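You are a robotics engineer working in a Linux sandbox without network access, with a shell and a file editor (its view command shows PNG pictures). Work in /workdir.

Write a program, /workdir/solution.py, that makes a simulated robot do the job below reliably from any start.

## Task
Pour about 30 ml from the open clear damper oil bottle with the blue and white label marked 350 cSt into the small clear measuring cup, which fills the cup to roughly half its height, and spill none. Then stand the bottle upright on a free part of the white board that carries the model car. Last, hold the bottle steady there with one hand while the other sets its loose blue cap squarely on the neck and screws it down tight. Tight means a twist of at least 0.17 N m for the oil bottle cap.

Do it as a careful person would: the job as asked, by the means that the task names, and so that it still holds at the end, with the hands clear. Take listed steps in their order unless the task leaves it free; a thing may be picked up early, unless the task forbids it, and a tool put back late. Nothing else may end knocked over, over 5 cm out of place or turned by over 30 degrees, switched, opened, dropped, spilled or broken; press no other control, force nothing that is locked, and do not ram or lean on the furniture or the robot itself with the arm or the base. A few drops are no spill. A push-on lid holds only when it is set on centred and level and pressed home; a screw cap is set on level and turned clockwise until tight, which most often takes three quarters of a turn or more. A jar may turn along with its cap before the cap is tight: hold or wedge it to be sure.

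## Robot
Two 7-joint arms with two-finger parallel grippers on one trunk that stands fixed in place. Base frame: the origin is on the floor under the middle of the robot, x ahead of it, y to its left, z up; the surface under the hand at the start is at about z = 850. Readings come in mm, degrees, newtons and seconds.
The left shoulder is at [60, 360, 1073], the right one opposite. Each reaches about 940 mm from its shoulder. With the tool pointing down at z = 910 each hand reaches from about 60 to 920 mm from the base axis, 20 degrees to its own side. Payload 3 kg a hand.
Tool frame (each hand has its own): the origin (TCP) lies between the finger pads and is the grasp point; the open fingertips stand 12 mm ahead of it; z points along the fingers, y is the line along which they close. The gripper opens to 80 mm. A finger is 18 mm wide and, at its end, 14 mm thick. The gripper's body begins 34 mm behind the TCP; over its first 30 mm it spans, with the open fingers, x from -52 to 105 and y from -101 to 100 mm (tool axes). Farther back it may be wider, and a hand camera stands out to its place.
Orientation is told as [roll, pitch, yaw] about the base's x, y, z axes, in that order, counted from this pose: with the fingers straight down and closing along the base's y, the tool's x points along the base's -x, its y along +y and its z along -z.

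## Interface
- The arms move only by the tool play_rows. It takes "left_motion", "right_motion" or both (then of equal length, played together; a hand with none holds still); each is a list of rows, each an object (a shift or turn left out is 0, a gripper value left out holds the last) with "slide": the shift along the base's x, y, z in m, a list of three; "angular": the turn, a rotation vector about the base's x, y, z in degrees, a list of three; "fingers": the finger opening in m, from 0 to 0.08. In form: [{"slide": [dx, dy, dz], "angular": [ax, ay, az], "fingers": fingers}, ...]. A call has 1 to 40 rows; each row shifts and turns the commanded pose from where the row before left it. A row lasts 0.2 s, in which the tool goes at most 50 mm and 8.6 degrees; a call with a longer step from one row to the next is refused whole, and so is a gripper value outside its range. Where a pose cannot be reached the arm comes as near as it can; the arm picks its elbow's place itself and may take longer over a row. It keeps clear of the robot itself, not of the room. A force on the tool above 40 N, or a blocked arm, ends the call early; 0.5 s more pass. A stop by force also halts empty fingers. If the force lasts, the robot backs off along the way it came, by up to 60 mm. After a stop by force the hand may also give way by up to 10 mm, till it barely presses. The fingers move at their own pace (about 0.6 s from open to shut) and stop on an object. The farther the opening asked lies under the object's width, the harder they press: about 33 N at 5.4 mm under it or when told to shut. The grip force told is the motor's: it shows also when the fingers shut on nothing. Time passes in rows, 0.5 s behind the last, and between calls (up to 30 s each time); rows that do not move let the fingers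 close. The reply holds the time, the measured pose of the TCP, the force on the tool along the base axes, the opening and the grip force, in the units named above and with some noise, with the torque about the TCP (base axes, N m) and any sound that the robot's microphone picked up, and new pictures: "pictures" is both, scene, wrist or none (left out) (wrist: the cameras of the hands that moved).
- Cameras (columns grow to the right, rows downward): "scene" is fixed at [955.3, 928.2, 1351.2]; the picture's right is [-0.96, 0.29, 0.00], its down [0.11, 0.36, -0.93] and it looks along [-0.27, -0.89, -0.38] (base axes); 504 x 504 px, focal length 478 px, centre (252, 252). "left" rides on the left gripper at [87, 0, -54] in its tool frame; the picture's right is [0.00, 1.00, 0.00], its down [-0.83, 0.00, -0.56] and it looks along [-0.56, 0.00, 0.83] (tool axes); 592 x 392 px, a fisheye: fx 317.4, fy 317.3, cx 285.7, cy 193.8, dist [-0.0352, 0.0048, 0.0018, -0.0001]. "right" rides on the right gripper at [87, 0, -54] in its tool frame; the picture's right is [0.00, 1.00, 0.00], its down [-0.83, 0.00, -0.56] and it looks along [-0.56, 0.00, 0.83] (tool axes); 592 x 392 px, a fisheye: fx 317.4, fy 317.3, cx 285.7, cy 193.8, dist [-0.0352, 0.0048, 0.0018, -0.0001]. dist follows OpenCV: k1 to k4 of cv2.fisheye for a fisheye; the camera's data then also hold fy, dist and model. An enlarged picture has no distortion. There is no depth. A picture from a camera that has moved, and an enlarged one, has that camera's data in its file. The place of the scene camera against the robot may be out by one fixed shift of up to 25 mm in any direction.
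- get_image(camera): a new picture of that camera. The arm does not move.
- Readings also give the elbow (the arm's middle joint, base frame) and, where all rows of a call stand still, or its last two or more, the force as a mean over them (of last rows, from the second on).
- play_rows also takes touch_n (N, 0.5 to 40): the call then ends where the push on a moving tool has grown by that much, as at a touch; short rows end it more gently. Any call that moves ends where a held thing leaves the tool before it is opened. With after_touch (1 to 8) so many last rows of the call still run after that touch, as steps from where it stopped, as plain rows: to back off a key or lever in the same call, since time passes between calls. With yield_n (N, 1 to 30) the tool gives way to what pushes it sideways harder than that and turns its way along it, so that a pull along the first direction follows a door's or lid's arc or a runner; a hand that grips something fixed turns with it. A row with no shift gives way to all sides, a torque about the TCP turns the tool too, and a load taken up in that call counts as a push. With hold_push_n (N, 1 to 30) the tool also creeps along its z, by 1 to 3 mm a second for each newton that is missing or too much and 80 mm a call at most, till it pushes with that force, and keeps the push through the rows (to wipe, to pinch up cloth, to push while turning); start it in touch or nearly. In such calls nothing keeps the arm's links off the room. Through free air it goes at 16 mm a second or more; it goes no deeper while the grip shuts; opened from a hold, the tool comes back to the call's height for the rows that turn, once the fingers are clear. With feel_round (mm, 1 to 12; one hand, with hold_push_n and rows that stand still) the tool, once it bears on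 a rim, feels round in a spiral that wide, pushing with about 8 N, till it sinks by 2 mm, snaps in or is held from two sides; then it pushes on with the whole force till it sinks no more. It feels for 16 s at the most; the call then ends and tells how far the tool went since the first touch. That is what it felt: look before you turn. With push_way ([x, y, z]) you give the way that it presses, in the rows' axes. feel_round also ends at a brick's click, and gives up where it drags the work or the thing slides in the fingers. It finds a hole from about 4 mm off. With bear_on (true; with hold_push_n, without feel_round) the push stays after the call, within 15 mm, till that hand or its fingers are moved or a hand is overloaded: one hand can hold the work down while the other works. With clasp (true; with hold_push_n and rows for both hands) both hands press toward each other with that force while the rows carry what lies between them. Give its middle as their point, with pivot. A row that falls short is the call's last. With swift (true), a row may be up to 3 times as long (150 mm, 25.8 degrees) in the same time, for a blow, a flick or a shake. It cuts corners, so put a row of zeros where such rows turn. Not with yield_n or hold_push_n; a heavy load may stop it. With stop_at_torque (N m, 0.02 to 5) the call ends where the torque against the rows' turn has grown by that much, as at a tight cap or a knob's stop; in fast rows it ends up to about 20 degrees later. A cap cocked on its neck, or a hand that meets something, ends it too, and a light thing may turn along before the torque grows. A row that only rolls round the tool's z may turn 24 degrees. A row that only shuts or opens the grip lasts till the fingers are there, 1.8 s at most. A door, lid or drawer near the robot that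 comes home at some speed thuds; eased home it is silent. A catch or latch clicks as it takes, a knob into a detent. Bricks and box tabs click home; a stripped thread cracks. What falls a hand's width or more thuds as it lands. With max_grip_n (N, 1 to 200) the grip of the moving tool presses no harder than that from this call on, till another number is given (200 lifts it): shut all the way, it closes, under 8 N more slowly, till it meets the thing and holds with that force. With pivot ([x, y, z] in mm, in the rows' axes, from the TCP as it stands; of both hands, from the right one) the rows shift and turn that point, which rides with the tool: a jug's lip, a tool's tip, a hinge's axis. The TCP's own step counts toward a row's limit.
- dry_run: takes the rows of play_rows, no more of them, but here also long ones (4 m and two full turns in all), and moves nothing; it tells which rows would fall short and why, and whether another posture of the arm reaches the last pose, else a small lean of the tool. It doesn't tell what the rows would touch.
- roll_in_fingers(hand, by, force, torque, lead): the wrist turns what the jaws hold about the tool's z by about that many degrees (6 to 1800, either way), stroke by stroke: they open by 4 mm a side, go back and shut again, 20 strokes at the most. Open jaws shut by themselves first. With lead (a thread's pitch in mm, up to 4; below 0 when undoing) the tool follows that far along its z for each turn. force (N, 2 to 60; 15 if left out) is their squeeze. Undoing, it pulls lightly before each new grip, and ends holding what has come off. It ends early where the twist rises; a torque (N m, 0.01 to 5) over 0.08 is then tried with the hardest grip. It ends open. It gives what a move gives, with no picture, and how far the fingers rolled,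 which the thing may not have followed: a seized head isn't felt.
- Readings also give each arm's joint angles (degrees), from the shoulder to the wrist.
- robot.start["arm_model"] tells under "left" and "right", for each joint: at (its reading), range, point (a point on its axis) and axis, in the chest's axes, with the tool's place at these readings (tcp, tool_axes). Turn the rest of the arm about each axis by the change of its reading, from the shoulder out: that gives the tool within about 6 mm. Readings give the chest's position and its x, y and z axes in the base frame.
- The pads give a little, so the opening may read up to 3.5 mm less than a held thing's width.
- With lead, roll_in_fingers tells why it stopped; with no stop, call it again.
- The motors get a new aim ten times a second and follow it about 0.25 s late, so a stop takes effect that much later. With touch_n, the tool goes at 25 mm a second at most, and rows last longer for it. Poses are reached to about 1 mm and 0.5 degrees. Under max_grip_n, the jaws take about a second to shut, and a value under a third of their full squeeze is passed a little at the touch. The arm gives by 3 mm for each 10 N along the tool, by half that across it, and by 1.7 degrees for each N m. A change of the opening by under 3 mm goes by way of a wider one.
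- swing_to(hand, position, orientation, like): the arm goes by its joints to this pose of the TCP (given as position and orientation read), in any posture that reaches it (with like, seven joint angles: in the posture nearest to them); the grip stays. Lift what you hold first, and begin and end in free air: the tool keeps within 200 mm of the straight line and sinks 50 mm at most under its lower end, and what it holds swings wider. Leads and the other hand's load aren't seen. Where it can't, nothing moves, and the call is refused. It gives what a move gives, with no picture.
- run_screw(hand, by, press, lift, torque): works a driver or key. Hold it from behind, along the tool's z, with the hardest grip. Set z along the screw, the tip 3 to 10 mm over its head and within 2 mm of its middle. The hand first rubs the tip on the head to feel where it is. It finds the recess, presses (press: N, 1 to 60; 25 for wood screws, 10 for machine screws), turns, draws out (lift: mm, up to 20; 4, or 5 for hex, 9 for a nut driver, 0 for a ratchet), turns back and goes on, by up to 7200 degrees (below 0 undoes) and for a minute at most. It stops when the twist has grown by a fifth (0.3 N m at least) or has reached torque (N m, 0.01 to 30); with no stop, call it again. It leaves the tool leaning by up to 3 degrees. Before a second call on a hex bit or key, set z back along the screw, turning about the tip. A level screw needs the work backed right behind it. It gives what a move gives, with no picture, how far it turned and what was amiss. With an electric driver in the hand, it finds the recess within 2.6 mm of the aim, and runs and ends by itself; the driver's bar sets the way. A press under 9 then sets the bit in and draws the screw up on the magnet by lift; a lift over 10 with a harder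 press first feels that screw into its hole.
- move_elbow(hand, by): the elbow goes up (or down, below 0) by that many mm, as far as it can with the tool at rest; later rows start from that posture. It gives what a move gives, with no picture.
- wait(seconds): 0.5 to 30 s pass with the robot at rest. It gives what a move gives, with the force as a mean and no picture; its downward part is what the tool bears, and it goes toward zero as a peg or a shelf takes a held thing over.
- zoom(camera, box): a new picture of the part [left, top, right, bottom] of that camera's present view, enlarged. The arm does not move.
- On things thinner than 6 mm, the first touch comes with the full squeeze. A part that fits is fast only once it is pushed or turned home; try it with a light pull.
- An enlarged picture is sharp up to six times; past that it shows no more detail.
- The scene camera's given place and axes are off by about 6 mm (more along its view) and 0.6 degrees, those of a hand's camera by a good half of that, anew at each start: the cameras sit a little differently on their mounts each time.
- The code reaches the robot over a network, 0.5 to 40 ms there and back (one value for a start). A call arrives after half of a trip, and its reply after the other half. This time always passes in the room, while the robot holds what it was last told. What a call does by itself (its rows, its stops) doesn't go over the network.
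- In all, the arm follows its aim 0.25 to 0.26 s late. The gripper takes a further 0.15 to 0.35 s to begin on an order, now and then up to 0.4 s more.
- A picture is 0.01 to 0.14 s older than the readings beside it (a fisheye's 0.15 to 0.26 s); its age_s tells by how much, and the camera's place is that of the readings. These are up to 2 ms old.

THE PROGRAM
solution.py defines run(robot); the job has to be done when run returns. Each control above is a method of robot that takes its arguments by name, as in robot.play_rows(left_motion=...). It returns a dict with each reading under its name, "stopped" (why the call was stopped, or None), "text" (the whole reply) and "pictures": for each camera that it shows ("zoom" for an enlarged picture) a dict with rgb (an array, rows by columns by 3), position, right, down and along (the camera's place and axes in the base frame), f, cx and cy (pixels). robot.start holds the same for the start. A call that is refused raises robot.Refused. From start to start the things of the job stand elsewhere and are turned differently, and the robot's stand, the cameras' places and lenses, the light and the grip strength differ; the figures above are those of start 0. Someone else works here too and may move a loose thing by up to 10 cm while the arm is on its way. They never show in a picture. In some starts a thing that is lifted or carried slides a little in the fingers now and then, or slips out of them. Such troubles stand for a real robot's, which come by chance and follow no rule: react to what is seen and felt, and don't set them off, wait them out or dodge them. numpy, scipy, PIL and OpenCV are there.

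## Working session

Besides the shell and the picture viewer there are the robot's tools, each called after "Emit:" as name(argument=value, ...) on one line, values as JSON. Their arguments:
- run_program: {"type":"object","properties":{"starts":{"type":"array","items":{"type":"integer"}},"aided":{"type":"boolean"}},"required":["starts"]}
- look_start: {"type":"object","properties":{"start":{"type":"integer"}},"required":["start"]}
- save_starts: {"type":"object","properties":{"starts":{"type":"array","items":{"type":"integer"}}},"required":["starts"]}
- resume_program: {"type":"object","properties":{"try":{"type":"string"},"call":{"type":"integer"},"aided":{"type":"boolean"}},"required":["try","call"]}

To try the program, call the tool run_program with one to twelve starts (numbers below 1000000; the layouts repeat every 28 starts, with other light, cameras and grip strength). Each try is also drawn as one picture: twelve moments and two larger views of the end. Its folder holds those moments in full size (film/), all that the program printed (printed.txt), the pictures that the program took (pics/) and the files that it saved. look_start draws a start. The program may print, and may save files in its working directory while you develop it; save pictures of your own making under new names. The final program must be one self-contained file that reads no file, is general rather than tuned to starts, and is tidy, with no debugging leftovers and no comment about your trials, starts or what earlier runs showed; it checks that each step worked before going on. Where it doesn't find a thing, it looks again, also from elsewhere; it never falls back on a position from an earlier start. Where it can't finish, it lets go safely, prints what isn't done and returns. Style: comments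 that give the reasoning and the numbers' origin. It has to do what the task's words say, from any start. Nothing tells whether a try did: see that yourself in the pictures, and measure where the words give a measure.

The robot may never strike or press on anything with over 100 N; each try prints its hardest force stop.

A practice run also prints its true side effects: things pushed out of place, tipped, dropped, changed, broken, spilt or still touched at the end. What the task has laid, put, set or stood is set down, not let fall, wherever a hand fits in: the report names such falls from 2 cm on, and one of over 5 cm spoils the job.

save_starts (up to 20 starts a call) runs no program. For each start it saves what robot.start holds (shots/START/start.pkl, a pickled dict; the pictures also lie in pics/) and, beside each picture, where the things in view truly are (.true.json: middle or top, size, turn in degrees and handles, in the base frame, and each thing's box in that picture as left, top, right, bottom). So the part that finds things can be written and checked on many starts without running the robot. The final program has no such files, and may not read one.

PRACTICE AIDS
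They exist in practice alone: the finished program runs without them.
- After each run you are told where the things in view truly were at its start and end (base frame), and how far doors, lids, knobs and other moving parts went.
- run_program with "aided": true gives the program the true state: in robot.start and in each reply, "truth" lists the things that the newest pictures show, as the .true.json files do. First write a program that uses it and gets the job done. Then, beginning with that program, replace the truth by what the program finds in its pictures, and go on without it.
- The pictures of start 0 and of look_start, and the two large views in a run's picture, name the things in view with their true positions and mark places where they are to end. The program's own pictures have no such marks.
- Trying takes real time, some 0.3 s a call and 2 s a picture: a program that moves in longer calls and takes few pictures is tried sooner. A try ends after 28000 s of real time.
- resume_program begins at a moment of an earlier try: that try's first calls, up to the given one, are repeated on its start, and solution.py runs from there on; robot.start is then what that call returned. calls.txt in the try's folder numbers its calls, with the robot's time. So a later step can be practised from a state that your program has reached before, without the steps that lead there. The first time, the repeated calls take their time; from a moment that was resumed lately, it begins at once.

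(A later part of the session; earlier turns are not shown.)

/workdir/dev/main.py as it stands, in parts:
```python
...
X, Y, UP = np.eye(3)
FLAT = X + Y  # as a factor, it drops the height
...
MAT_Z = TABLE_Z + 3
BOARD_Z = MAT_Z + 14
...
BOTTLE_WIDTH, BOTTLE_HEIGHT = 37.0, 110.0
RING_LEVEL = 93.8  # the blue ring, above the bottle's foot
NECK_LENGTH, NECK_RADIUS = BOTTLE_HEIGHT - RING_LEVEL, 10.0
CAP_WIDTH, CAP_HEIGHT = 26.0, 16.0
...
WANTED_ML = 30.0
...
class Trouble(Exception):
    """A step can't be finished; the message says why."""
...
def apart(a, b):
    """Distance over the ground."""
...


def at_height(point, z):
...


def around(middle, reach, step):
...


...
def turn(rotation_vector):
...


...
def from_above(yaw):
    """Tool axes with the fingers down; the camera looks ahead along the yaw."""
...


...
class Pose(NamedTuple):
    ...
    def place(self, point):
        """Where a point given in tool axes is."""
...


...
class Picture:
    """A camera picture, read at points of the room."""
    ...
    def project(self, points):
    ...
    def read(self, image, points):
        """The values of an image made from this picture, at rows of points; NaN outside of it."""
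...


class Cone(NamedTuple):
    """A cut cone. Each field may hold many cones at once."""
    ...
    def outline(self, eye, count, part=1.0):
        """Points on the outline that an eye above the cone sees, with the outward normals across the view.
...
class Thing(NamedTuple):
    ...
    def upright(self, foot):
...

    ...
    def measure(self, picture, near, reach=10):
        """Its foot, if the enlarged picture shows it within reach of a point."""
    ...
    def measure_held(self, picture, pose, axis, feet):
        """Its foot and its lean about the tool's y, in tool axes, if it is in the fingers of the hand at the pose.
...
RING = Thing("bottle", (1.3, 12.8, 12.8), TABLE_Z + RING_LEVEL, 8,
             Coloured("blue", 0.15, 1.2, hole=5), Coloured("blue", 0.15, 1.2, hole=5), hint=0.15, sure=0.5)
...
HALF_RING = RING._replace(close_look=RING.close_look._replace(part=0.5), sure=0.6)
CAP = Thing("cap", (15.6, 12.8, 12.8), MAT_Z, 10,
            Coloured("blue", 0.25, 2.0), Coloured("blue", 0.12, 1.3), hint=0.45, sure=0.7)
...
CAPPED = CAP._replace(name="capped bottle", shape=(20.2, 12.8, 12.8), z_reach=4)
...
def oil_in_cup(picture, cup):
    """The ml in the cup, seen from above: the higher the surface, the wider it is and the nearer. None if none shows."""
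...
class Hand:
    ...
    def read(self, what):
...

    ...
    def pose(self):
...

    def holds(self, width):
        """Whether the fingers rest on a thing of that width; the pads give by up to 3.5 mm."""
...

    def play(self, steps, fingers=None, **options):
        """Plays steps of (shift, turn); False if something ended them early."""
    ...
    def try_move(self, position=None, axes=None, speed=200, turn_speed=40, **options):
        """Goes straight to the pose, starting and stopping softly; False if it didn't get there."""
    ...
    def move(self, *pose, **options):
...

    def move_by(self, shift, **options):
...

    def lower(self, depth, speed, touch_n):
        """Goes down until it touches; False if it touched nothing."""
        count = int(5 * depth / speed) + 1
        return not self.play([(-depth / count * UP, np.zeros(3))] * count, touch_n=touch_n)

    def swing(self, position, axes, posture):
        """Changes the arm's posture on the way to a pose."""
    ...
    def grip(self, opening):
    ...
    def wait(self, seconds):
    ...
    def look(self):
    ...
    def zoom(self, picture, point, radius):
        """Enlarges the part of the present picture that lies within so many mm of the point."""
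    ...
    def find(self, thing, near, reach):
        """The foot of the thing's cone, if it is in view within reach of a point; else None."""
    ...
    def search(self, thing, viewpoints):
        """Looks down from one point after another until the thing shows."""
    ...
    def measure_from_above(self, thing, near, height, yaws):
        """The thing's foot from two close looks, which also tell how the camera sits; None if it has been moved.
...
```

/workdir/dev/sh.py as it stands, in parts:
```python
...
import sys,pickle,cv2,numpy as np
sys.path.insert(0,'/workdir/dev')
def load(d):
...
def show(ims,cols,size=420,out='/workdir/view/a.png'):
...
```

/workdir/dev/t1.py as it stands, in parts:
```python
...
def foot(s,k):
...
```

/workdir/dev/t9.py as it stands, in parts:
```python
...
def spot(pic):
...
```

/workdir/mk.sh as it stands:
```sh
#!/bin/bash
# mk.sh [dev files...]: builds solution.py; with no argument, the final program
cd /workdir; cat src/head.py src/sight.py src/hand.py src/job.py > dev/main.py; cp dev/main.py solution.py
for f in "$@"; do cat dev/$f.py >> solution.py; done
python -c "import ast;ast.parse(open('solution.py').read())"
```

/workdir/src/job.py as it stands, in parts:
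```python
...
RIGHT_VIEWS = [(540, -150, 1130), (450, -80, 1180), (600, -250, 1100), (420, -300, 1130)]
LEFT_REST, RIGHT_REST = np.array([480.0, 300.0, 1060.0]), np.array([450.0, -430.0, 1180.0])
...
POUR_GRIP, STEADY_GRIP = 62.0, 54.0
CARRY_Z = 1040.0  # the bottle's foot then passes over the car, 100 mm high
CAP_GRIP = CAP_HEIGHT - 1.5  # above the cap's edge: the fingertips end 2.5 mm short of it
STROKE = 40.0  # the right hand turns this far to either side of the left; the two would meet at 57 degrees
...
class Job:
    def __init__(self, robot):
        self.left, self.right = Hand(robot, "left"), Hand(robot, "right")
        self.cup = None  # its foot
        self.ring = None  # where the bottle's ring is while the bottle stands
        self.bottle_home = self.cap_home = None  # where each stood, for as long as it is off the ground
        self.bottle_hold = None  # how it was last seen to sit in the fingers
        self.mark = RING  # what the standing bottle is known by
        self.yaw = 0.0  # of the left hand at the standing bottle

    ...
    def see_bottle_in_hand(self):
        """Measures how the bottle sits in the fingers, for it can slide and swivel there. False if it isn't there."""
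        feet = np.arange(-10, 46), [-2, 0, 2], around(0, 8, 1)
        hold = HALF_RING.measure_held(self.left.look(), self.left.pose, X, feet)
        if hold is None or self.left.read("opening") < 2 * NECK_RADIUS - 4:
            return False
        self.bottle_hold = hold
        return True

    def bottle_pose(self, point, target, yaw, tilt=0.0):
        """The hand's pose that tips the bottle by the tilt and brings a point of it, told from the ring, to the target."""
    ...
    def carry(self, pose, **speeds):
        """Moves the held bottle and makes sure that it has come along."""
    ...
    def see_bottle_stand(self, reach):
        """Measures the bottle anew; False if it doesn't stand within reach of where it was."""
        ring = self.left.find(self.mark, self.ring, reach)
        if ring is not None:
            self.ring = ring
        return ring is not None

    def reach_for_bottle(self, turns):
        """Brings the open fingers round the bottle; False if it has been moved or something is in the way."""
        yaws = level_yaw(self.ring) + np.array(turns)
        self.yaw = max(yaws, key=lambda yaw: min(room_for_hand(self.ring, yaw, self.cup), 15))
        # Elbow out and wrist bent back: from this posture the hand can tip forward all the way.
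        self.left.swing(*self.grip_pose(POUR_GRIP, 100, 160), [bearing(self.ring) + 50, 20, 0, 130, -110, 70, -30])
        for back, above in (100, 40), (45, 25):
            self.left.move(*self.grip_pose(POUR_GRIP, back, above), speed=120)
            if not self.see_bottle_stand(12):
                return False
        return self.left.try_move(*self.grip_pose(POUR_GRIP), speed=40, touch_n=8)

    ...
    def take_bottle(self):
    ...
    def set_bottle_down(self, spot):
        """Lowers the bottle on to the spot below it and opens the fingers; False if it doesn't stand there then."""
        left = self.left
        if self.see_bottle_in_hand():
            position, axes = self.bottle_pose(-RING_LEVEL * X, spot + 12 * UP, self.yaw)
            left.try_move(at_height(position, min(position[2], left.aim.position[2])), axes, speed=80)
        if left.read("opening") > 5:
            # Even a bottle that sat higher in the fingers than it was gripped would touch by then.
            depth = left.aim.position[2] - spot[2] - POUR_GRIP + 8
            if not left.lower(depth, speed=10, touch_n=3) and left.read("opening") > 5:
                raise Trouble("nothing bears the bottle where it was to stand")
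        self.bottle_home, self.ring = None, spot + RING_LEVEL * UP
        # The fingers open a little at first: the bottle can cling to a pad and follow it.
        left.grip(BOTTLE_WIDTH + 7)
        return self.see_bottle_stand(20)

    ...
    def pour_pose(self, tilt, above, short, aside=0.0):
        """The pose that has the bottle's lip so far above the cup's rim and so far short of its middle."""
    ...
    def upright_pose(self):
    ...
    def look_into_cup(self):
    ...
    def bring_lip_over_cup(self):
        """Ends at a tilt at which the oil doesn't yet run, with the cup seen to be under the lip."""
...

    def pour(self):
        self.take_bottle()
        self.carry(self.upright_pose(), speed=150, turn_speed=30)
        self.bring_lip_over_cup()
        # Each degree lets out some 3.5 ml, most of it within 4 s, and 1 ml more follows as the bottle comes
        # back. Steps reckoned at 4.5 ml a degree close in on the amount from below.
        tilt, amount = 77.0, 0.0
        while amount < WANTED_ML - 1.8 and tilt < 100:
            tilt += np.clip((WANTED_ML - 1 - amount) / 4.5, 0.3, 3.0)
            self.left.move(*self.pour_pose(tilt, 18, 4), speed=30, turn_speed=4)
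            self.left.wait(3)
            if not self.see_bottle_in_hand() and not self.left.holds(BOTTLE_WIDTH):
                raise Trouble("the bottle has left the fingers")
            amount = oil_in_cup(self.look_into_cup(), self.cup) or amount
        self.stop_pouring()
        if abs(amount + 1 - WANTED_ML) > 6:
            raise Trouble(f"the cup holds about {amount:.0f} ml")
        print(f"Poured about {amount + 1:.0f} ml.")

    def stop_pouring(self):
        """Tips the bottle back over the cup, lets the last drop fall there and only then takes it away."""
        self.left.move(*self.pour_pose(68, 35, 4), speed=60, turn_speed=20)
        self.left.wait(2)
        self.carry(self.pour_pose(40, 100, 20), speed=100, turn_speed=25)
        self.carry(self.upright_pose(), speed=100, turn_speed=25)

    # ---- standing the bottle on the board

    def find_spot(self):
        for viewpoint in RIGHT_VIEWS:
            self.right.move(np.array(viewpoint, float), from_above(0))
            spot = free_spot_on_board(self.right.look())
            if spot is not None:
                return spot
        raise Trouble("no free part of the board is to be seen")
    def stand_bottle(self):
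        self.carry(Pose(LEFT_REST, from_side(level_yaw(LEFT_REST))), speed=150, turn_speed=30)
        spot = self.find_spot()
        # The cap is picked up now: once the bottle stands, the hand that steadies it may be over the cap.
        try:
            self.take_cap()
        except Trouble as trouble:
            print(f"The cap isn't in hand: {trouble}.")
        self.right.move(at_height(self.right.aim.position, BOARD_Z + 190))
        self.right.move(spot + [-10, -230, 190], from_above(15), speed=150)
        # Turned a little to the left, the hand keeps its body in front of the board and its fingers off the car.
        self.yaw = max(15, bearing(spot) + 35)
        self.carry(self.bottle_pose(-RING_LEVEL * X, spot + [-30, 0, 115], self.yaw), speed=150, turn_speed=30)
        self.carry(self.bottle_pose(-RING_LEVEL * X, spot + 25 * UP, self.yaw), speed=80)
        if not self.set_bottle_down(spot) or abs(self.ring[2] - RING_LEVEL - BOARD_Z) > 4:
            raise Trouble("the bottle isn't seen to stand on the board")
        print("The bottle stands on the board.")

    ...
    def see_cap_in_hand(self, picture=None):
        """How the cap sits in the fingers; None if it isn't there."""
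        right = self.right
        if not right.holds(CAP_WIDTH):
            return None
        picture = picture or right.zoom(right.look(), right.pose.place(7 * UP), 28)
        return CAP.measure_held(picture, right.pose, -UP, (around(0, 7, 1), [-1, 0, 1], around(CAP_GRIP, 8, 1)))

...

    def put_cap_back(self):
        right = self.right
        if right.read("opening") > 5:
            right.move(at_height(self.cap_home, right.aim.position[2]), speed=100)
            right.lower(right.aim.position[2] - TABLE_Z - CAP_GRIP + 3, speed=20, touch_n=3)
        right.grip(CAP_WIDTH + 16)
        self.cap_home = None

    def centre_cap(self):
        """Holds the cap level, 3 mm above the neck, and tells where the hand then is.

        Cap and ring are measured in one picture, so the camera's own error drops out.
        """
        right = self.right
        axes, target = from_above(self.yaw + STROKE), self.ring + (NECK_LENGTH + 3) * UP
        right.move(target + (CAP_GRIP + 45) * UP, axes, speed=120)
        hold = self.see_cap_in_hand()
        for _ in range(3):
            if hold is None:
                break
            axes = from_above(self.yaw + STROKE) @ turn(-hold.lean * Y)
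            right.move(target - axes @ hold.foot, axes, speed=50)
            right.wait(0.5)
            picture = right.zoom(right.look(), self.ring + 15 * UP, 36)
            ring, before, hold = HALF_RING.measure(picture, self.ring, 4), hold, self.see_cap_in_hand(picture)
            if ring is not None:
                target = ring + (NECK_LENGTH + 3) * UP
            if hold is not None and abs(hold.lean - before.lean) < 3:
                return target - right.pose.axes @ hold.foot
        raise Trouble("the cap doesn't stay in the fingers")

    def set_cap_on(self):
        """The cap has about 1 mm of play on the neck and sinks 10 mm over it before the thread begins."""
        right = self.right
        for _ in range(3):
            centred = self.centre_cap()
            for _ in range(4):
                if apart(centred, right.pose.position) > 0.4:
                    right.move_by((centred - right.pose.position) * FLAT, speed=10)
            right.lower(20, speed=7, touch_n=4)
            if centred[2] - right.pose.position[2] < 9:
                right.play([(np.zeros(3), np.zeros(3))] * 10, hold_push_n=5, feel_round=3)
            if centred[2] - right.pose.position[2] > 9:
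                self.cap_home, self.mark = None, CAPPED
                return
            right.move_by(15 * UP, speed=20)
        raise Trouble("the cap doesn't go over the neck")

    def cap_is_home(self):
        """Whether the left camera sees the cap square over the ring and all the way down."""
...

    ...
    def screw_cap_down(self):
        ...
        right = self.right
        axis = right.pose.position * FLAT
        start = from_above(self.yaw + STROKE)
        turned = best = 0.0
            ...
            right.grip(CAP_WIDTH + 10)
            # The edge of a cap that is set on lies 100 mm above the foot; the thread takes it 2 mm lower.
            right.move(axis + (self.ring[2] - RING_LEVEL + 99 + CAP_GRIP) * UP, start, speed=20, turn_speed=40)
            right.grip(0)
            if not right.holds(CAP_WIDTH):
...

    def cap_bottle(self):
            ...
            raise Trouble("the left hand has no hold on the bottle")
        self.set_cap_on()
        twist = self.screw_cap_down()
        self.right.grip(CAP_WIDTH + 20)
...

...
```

```bash
cd /workdir; cat > dev/u2.py <<'E'
import sys,glob; sys.path.insert(0,'dev')
from sh import *
from main import *
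np.set_printoptions(precision=2,suppress=True,linewidth=200)
def pic(s): return Picture(s['data'],s['pose'][1]@s['shift'])
E=[]
for d in [d for g in sys.argv[1:] for d in sorted(glob.glob('/workdir/runs/'+g))]:
    S=load(d)
    z=[s for s in S.values() if s['kind']=='zoom' and s['who'].startswith('centre_cap')][-1]
    p=pic(z); pose=Pose(*z['pose']); T=z['truth']
    b=np.array(T['bottle']['centre']); c=np.array(T['cap']['centre'])
    ring=HALF_RING.measure(p,b+[0,0,38.8],4)
    h=CAP.measure_held(p,pose,-UP,(around(0,7,1),[-1,0,1],around(14.5,8,1)))
    er=(ring-b-[0,0,38.8])@pose.axes; ec=(pose.place(h.foot)-(c-[0,0,8]))@pose.axes
    print(d[-10:],'ring',er,'cap',ec,'rel',er-ec,'lean %.1f'%h.lean,'true tilt',T['cap']['tilt'],T['bottle']['tilt'],'foot',h.foot)
    E.append(np.r_[er,ec,er-ec,h.lean])
print(np.mean(E,0),'\n',np.std(E,0))
print(T['cap'])
E
python dev/u2.py '018*' '019*'; grep -A14 '= centre_cap' runs/019_start20/log.txt | cut -c1-330
```

```text
018_start1 ring [ 0.89  0.39 -0.68] cap [-1.31  0.28 -0.11] rel [ 2.2   0.11 -0.57] lean -0.7 true tilt 1 0 foot [-0.06  0.27 13.3 ]
19_start10 ring [-0.43  0.33 -0.8 ] cap [-0.58 -0.51 -0.45] rel [ 0.15  0.85 -0.35] lean -0.6 true tilt 1 1 foot [-0.39 -0.7  12.76]
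19_start16 ring [ 0.6  -0.2  -0.61] cap [-1.3  -0.36 -0.93] rel [1.91 0.16 0.32] lean -0.2 true tilt 1 0 foot [-0.02 -0.48 14.28]
19_start20 ring [ 0.19 -0.49 -0.45] cap [-1.13 -0.32 -0.48] rel [ 1.32 -0.17  0.02] lean -0.7 true tilt 1 0 foot [ 0.1  -0.64 12.95]
19_start22 ring [-0.54 -0.15 -0.78] cap [-1.76  0.5  -0.92] rel [ 1.22 -0.65  0.14] lean -0.3 true tilt 0 0 foot [-1.   -0.26 13.88]
019_start4 ring [ 0.75 -0.32 -0.53] cap [ 0.34 -0.3  -0.74] rel [ 0.41 -0.02  0.22] lean 0.0 true tilt 0 0 foot [-1.49 -0.11 16.66]
019_start7 ring [ 0.5  -0.77 -0.37] cap [-0.79 -0.31 -0.48] rel [ 1.3  -0.46  0.11] lean -0.5 true tilt 1 0 foot [ 0.11 -0.67 13.73]
[ 0.28 -0.17 -0.6  -0.93 -0.15 -0.59  1.22 -0.03 -0.02 -0.43] 
 [0.53 0.39 0.15 0.63 0.35 0.27 0.68 0.45 0.3  0.26]
{'name': 'oil bottle cap', 'centre': [684.0, -117.0, 988.0], 'size': [26.0, 26.0, 16.0], 'yaw': -35.0, 'tilt': 1, 'foot_top_z': [980.0, 996.0]}
   = centre_cap [677.97, -65.78, 993.43]
117 play_ r set_cap_on<cap_bottle t 141.1 [678.8, -66.3, 992.1] F [0.0, 0.3, -0.2] T [-0.01, 0.0, 0.0] Lz 0.0 o 24.7 37.2  
118 play_ r set_cap_on<cap_bottle t 141.9 [678.3, -65.3, 992.5] F [0.2, -0.9, -0.2] T [0.0, -0.01, -0.04] Lz 0.0 o 24.7 36.9  
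119 play_ r set_cap_on<cap_bottle t 142.8 [678.4, -65.4, 992.5] F [-0.4, -0.9, -0.5] T [-0.01, 0.0, 0.02] Lz 0.01 o 24.7 37.0  
120 play_ r set_cap_on<cap_bottle t 143.8 [677.7, -66.9, 992.8] F [0.3, 0.3, -0.4] T [0.02, -0.01, 0.0] Lz 0.02 o 24.7 37.6  
121 play_ r set_cap_on<cap_bottle t 145.2 [677.6, -66.6, 990.4] F [0.6, 0.7, 0.9] T [0.0, 0.02, -0.05] Lz 0.0 o 24.7 37.7 STOP stopped in row 5 (right hand): the force on the tool changed by as much as was asked; the  
122 play_ r set_cap_on<cap_bottle t 150.2 [679.1, -64.4, 980.7] F [0.0, -0.2, 1.0] T [0.08, 0.02, 0.0] Lz -0.01 o 24.7 37.4 STOP stopped in row 10 (right hand): it sank and bears again, or is held from two sides; the co ['the right tool went since the first touch: [1.4, 1.9, -9.6]']
123 play_ r screw_cap_down<cap_bottle t 151.3 [679.1, -64.4, 980.8] F [0.5, -0.3, 1.0] T [0.02, -0.01, 0.05] Lz 0.02 o 35.5 0.0  
124 play_ r screw_cap_down<cap_bottle t 152.2 [679.1, -65.4, 980.4] F [-0.9, 1.0, 0.4] T [0.01, -0.01, 0.0] Lz -0.01 o 35.5 0.1  
125 play_ r screw_cap_down<cap_bottle t 153.3 [679.3, -65.4, 981.5] F [-0.1, -0.3, 0.3] T [0.01, -0.01, 0.03] Lz 0.01 o 25.1 36.5  
126 play_ r screw_cap_down<cap_bottle t 157.0 [679.4, -65.9, 980.8] F [-0.7, -0.3, 3.7] T [-0.05, 0.12, 0.04] Lz -0.03 o 25.1 37.2  
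127 play_ r screw_cap_down<cap_bottle t 158.1 [679.3, -65.5, 977.9] F [-0.1, -0.3, -0.4] T [0.01, 0.02, 0.02] Lz -0.02 o 36.0 0.1  
128 play_ r screw_cap_down<cap_bottle t 162.0 [679.2, -63.6, 978.7] F [-0.3, -0.9, 0.1] T [0.0, 0.03, -0.01] Lz 0.02 o 36.0 0.1  
129 play_ r screw_cap_down<cap_bottle t 163.1 [679.4, -63.8, 978.7] F [0.7, -0.9, 0.1] T [0.03, 0.0, 0.0] Lz 0.0 o 24.7 36.6  
130 play_ r screw_cap_down<cap_bottle t 166.9 [680.3, -65.1, 977.6] F [0.2, -4.2, 3.6] T [-0.18, 0.21, 0.04] Lz -0.02 o 24.7 36.7  
```

```bash
cd /workdir; cat > dev/u3.py <<'E'
import sys,glob; sys.path.insert(0,'dev')
from sh import *
from main import *
def pic(s): return Picture(s['data'],s['pose'][1]@s['shift'])
ims=[]
for d in ['019_start22','019_start20']:
    S=load('runs/'+d)
    z=[s for s in S.values() if s['kind']=='zoom' and s['who'].startswith('centre_cap')][-1]
    p=pic(z); pose=Pose(*z['pose']); T=z['truth']
    b=np.array(T['bottle']['centre']); c=np.array(T['cap']['centre'])
    ring=HALF_RING.measure(p,b+[0,0,38.8],4)
    h=CAP.measure_held(p,pose,-UP,(around(0,7,1),[-1,0,1],around(14.5,8,1)))
    im=p.data['rgb'].copy(); print(im.shape)
    for cone,col in (RING.upright(ring),(255,0,0)),(Cone(pose.place(h.foot),pose.axes@turn(h.lean*Y)@-UP,*CAP.shape),(255,255,0)):
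        for u,v in p.project(cone.outline(p.eye,100)[0]): cv2.circle(im,(int(u*4),int(v*4)),4,col,-1,cv2.LINE_AA,2)
    n=im.shape[0]
    ims.append(im[int(n*.12):int(n*.85),int(n*.15):int(n*.88)])
show(ims,2,640)
E
python dev/u3.py
```

```text
(592, 592, 3)
(592, 592, 3)
```

View /workdir/view/a.png

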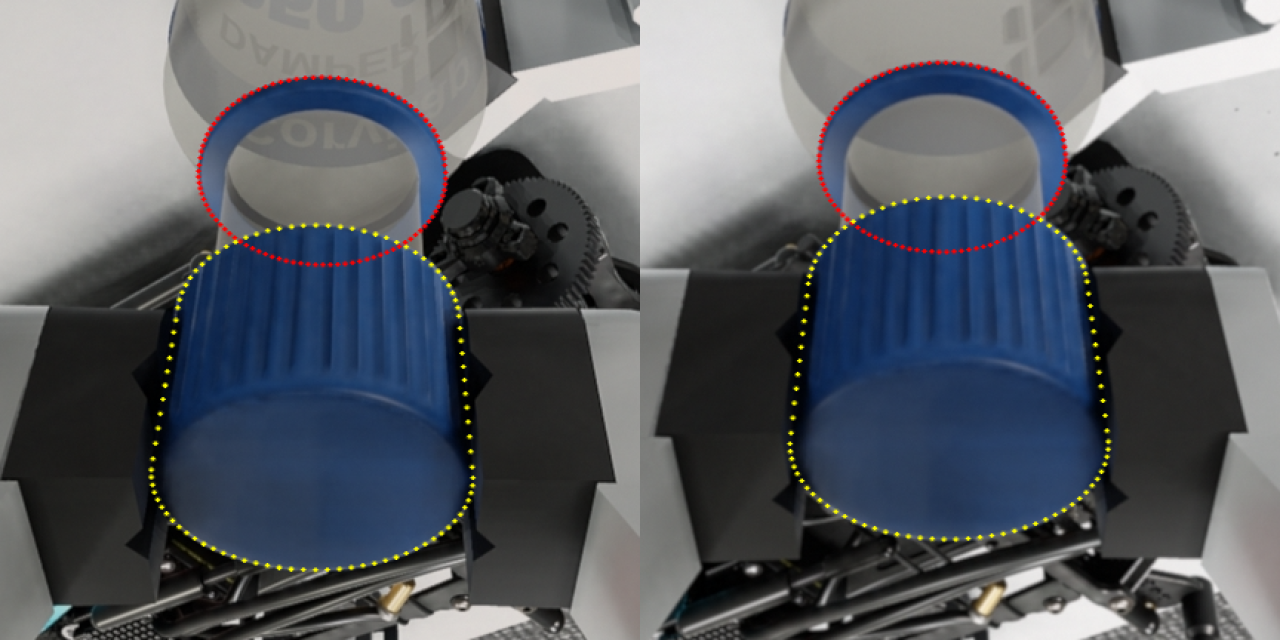

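```bash
cd /workdir; ls runs/019_start20 runs/019_start20/film; grep -rIl " ml" runs/*/*.txt | head; grep -rIh "[0-9] ml" runs/01[0-7]*/*.txt | cut -c1-300 | head; python - <<'E'
import sys; sys.path.insert(0,'dev')
from sh import *
S=load('runs/019_start20'); print(list(S.values())[-1]['truth'])
E
sed -n 1,12p runs/019_start20/calls.txt | cut -c1-200
```

```text
runs/019_start20:
calls.txt
film
film.png
log.txt
looks.pkl
pics
printed.txt
solution.py

runs/019_start20/film:
00_0s.png
01_18s.png
02_31s.png
03_53s.png
04_69s.png
05_81s.png
06_100s.png
07_114s.png
08_137s.png
09_162s.png
10_183s.png
11_209s.png
runs/018_start1/printed.txt
runs/019_start10/printed.txt
runs/019_start16/printed.txt
runs/019_start20/printed.txt
runs/019_start22/printed.txt
runs/019_start4/printed.txt
runs/019_start7/printed.txt
{'bottle': {'name': 'damper oil bottle', 'centre': [678.0, -65.0, 922.0], 'size': [37.0, 37.0, 110.0], 'yaw': -89.0, 'tilt': 0, 'foot_top_z': [867.0, 977.0]}, 'cup': {'name': 'measuring cup', 'centre': [624.0, 383.0, 882.0], 'size': [48.0, 47.0, 58.0], 'yaw': 149.0, 'tilt': 0, 'foot_top_z': [853.0, 911.0]}, 'cap': {'name': 'oil bottle cap', 'centre': [678.0, -65.0, 973.0], 'size': [26.0, 26.0, 16.0], 'yaw': 61.0, 'tilt': 0, 'foot_top_z': [965.0, 981.0]}, 'board': {'name': 'set-up board', 'centre': [858.0, 50.0, 860.0], 'size': [295.0, 419.0, 14.0], 'yaw': -90.0, 'tilt': 0, 'foot_top_z': [853.0, 867.0]}}
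1 2.5 s play_rows
2 4.2 s play_rows
3 4.2 s get_image
4 5.2 s zoom
5 8.6 s play_rows
6 8.6 s get_image
7 10.5 s zoom
8 14.1 s play_rows
9 14.1 s get_image
10 14.1 s zoom
11 18.3 s play_rows
12 18.3 s get_image
```

```bash
cd /workdir; for d in runs/019_*; do grep -m1 -A9 '= from above' $d/log.txt | grep '   = ' | cut -c1-90; done; grep -E 'held bottle|@ bottle' runs/019_start4/log.txt | cut -c1-100 | head -40
```

```text
   = from above [499.6 258.1 943.8] shift [ 5.5 -1.8  0.4]
   = 18 bottle [499.1 257.7 944.4] rating 0.92 err [-0.9  0.7  0.6]
   = 21 bottle [500.1 258.5 944.7] rating 0.95 err [0.1 1.5 0.9]
   = from above [ 531.3 -112.3  943.8] shift [ 1.3 -0.9  2.1]
   = 18 bottle [ 531.9 -112.4  943.3] rating 0.88 err [-0.1  0.6 -0.5]
   = 21 bottle [ 532.2 -112.4  943.3] rating 0.91 err [ 0.2  0.6 -0.5]
   = from above [499.4 -86.  943.8] shift [-3.3  1.2  1.5]
   = 18 bottle [499.3 -86.5 944. ] rating 0.89 err [0.3 0.5 0.2]
   = 21 bottle [500.1 -86.4 944. ] rating 0.91 err [1.1 0.6 0.2]
   = from above [538.1 214.5 943.8] shift [  7.2   1.1 -10. ]
   = 18 bottle [538.6 214.7 942.6] rating 0.89 err [-0.4 -0.3 -1.2]
   = 21 bottle [538.9 215.  943.6] rating 0.89 err [-0.1 -0.  -0.2]
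   = from above [514.1  73.1 943.8] shift [-5.1 -0.1  3.4]
   = 18 bottle [513.9  73.6 944.3] rating 0.87 err [-0.1 -0.4  0.5]
   = 21 bottle [514.1  73.1 943.7] rating 0.91 err [ 0.1 -0.9 -0.1]
   = from above [ 530.3 -247.1  943.8] shift [-1.1 -0.9  0.9]
   = 18 bottle [ 531.1 -246.8  943.9] rating 0.79 err [ 1.1 -0.8  0.1]
   = 21 bottle [ 530.9 -246.7  943.5] rating 0.72 err [ 0.9 -0.7 -0.3]
     @ bottle [514.0, 74.0, 905.0] tilt 0
     @ bottle [515.0, 73.0, 921.0] tilt 0
   = 25 held bottle (array([22.2,  0.8,  0.1]), -1.1) rating 0.97
   = 26 held bottle (array([22.3,  0.8,  0. ]), -1.0) rating 0.97
     @ bottle [515.0, 75.0, 905.0] tilt 0
     @ bottle [516.0, 75.0, 930.0] tilt 0
   = 35 held bottle (array([33. ,  1. ,  0.5]), -0.1) rating 0.96
     @ bottle [517.0, 74.0, 1034.0] tilt 0
   = 37 held bottle (array([32.5,  0.9,  0.6]), -0.5) rating 0.95
     @ bottle [560.0, 244.0, 1037.0] tilt 0
   = 39 held bottle (array([32.5,  0.7,  0.4]), -0.3) rating 0.98
     @ bottle [562.0, 244.0, 983.0] tilt 50
   = 41 held bottle (array([31.1,  0.7,  0.1]), -0.4) rating 0.96
     @ bottle [614.0, 279.0, 934.0] tilt 68
   = 45 held bottle (array([31.1,  0.8,  0. ]), 0.0) rating 0.94
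     @ bottle [612.0, 277.0, 924.0] tilt 73
     @ bottle [611.0, 277.0, 928.0] tilt 79
   = 51 held bottle (array([28.3,  0.9,  0.2]), 0.8) rating 0.94
     @ bottle [612.0, 278.0, 932.0] tilt 83
   = 56 held bottle (array([28.4,  1. ,  0.2]), 1.0) rating 0.94
     @ bottle [613.0, 279.0, 935.0] tilt 86
   = 61 held bottle (array([28.3,  0.9,  0. ]), 0.7) rating 0.94
     @ bottle [614.0, 279.0, 937.0] tilt 88
   = 66 held bottle (array([28.5,  1.1,  0.4]), 0.4) rating 0.93
     @ bottle [613.0, 279.0, 939.0] tilt 89
   = 71 held bottle (array([28.2,  0.9,  0. ]), 0.2) rating 0.94
   = 76 held bottle (array([28.1,  0.7,  0. ]), 0.4) rating 0.93
     @ bottle [611.0, 277.0, 977.0] tilt 39
   = 82 held bottle (array([29.7,  1. ,  0.1]), 0.6) rating 0.97
     @ bottle [562.0, 245.0, 1037.0] tilt 1
   = 84 held bottle (array([30.5,  0.7,  0.5]), 0.4) rating 0.98
     @ bottle [480.0, 302.0, 1053.0] tilt 1
   = 86 held bottle (array([30.3, -0. ,  0.7]), -0.1) rating 0.98
     @ bottle [655.0, -16.0, 1037.0] tilt 1
   = 112 held bottle (array([30.2,  1.1,  1.2]), 0.5) rating 0.96
     @ bottle [684.0, -15.0, 942.0] tilt 0
   = 114 held bottle (array([25.2,  0.9,  1. ]), -0.6) rating 0.97
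   = 115 held bottle (array([25.2,  1. ,  0.9]), -0.7) rating 0.96
     @ bottle [685.0, -15.0, 922.0] tilt 0
```

```bash
cd /workdir; cat > dev/ed.py <<'E'
def sub(f,a,b):
    f='/workdir/'+f; s=open(f).read(); assert s.count(a)==1,(f,a,s.count(a)); open(f,'w').write(s.replace(a,b))
def between(f,a,b,new):
    f='/workdir/'+f; s=open(f).read(); assert s.count(a)==1,(a,s.count(a)); i=s.index(a); j=s.index(b,i+1) if b else len(s); open(f,'w').write(s[:i]+new+s[j:])
E
python - <<'E'
import sys; sys.path.insert(0,'/workdir/dev')
from ed import *
J='src/job.py'
sub('src/hand.py','''        return not self.play([(-depth / count * UP, np.zeros(3))] * count, touch_n=touch_n)
''','''        self.play([(-depth / count * UP, np.zeros(3))] * count, touch_n=touch_n)
        return bool(self.reading["stopped"])
''')
sub(J,'np.arange(-10, 46)','np.arange(-10, 56)')
sub(J,'''        if ring is not None:
            self.ring = ring
        return ring is not None
''','''        if ring is None or apart(ring, self.ring) > reach:
            return False
        self.ring = ring
        return True
''')
sub(J,'if not self.see_bottle_stand(12):','if not self.see_bottle_stand(6):')
between(J,'''        left = self.left
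        if self.see_bottle_in_hand():''','''        self.bottle_home, self.ring = None''','''        left = self.left
        gap = left.aim.position[2] - POUR_GRIP - spot[2]
        if self.see_bottle_in_hand():
            gap = 12
            position, axes = self.bottle_pose(-RING_LEVEL * X, spot + gap * UP, self.yaw)
            left.try_move(at_height(position, min(position[2], left.aim.position[2])), axes, speed=80)
        if left.read("opening") > 5 and not left.lower(gap + 8, speed=10, touch_n=3):
            raise Trouble("nothing bears the bottle where it was to stand")
''')
between(J,'    def pour(self):','    # ---- standing','''    def tip_back(self):
        """Stops the flow, and lets the last drop fall while the lip is still over the cup."""
        self.left.move(*self.pour_pose(68, 35, 4), speed=60, turn_speed=20)
        self.left.wait(2)

    def let_oil_run(self):
        """Tips the bottle step by step until the cup is seen to hold enough, and tells the ml.

        Each degree lets out some 3.5 ml, most of it within 4 s. Steps reckoned at 4.5 ml a degree
        close in on the amount from below.
        """
        tilt, amount = 77.0, 0.0
        while amount + AFTERFLOW < WANTED_ML - 0.8 and tilt < 100:
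            tilt += np.clip((WANTED_ML - AFTERFLOW - amount) / 4.5, 0.3, 3.0)
            self.left.move(*self.pour_pose(tilt, 18, 4), speed=30, turn_speed=4)
            self.left.wait(3)
            if not self.see_bottle_in_hand() and not self.left.holds(BOTTLE_WIDTH):
                raise Trouble("the bottle has left the fingers")
            seen = oil_in_cup(self.look_into_cup(), self.cup)
            if seen is None and (amount or tilt > 84):
                # Oil should show by now, so the cup may have been taken away.
                self.tip_back()
                self.bring_lip_over_cup()
                seen = oil_in_cup(self.look_into_cup(), self.cup)
            amount = max(amount, seen or 0)
        if not amount:
            raise Trouble("no oil shows in the cup")
        return amount + AFTERFLOW

    def pour(self):
        self.take_bottle()
        self.carry(self.upright_pose(), speed=150, turn_speed=30)
        self.bring_lip_over_cup()
        try:
            amount = self.let_oil_run()
        finally:
            self.tip_back()
        print(f"Poured about {amount:.0f} ml" + ("." if abs(amount - WANTED_ML) < 5 else ", which isn't as asked."))
        self.carry(self.pour_pose(40, 100, 20), speed=100, turn_speed=25)
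        self.carry(self.upright_pose(), speed=100, turn_speed=25)

''')
sub(J,'CAP_GRIP = CAP_HEIGHT','AFTERFLOW = 1.0  # ml that still run out while the bottle is tipped back\nCAP_GRIP = CAP_HEIGHT')
between(J,'''        # The cap is picked up now''','''        # Turned a little to the left''','''        # The cap is picked up now: it lies so near the corner that the standing bottle would be in the way.
        try:
            self.take_cap(waiting_place=spot + [-10, -230, 190])
        except Trouble as trouble:
            print(f"The cap isn't in hand: {trouble}.")
            self.right.move(at_height(self.right.aim.position, RIGHT_REST[2]))
            self.right.move(RIGHT_REST)
''')
between(J,'''        return CAP.measure_held(picture, right.pose''','''    def put_cap_back''','''        hold = CAP.measure_held(picture, right.pose, -UP, (around(0, 7, 1), [-1, 0, 1], around(CAP_GRIP, 8, 1)))
        # Between the dark pads it looks 1.4 mm farther from the camera than it proves to be on the neck.
        return hold and hold._replace(foot=hold.foot + 1.4 * X)

    def take_cap(self, waiting_place):
        right = self.right
        yaws = [0, 90, 45]
        for _ in range(5):
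            near = right.search(CAP, RIGHT_VIEWS)
            cap = right.measure_from_above(CAP, near, MAT_Z + 110, (90, 0))
            if cap is not None:
                right.move(cap + (CAP_GRIP + 30) * UP, from_above(yaws[0]), speed=100, fingers=CAP_WIDTH + 16)
                cap = right.find(CAP, cap, 6)
            if cap is not None:
                right.try_move(at_height(cap, MAT_Z + CAP_GRIP), speed=25, touch_n=5)
                if right.pose.position[2] > MAT_Z + CAP_GRIP + 3:
                    yaws = yaws[1:] + yaws[:1]  # a finger has come down on a neighbour
                elif self.lift_cap(cap, waiting_place):
                    return
            right.move(at_height(right.aim.position, MAT_Z + 150), speed=100)
            right.grip(80)
        raise Trouble("it couldn't be picked up")

    def lift_cap(self, cap, waiting_place):
        """Grips the cap and takes it away; if it sits badly in the fingers, it is put back and the answer is False."""
        right = self.right
        right.grip(0)
        self.cap_home = cap
        way = [right.aim.position + 25 * UP, at_height(cap, waiting_place[2]), waiting_place]
        for place, speed in zip(way, (50, 100, 150)):
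            hold = right.try_move(place, speed=speed) and self.see_cap_in_hand()
            if not hold or hold.foot[2] > CAP_GRIP + 5 or abs(hold.lean) > 8:
                self.put_cap_back()
                return False
        return True

''')
between(J,'    def centre_cap(self):','    def cap_is_home','''    def centre_cap(self):
        """Holds the cap level, 3 mm above the neck's mouth, and tells where the hand must be to have it centred.

        Cap and ring are measured in one picture, so the camera's own error drops out.
        """
        right = self.right
        upright = from_above(self.yaw + STROKE)
        right.move(self.mouth + (CAP_GRIP + 45) * UP, upright, speed=120)
        hold = self.see_cap_in_hand()
        for _ in range(3):
            if hold is None:
                break
            axes = upright @ turn(-hold.lean * Y)
            right.move(self.mouth + 3 * UP - axes @ hold.foot, axes, speed=50)
            right.wait(0.5)
            picture = right.zoom(right.look(), self.mouth, 36)
            ring = HALF_RING.measure(picture, self.mouth - NECK_LENGTH * UP, 7)
            if ring is not None:
                self.mouth = ring + NECK_LENGTH * UP
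            before, hold = hold, self.see_cap_in_hand(picture)
            if hold is not None and abs(hold.lean - before.lean) < 3:
                return self.mouth + 3 * UP - right.pose.axes @ hold.foot
        raise Trouble("the cap doesn't stay in the fingers")

    def set_cap_on(self):
        """The cap has about 1 mm of play on the neck and sinks 10 mm over it before the thread begins."""
        right = self.right
        for _ in range(3):
            centred = self.centre_cap()
            for _ in range(2):
                if apart(centred, right.pose.position) > 0.5:
                    right.move_by((centred - right.pose.position) * FLAT, speed=10)
            right.lower(20, speed=7, touch_n=4)
            if centred[2] - right.pose.position[2] < 9:
                right.play([(np.zeros(3), np.zeros(3))] * 10, hold_push_n=5, feel_round=3)
            if centred[2] - right.pose.position[2] > 9:
                self.cap_home, self.mark = None, CAPPED
                return
            right.move_by(15 * UP, speed=20)
        raise Trouble("the cap doesn't go over the neck")

''')
sub(J,'''        axis = right.pose.position * FLAT
''','')
sub(J,'''            # The edge of a cap that is set on lies 100 mm above the foot; the thread takes it 2 mm lower.
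            right.move(axis + (self.ring[2] - RING_LEVEL + 99 + CAP_GRIP) * UP, start, speed=20, turn_speed=40)
''','''            # The edge of a cap that is set on lies 10 mm below the mouth; the thread takes it 2 mm lower.
            right.move(at_height(self.mouth, BOARD_Z + BOTTLE_HEIGHT - 11 + CAP_GRIP), start, speed=20)
''')
sub(J,'''        self.set_cap_on()
''','''        self.mouth = self.ring + NECK_LENGTH * UP
        self.set_cap_on()
''')
sub(J,'''        self.bottle_home = self.cap_home''','''        self.mouth = None  # of the standing bottle, as the right camera has it
        self.bottle_home = self.cap_home''')
E
./mk.sh hook; python -m pyflakes dev/main.py 2>&1 | head
```

```text
python3.13: No module named pyflakes
```

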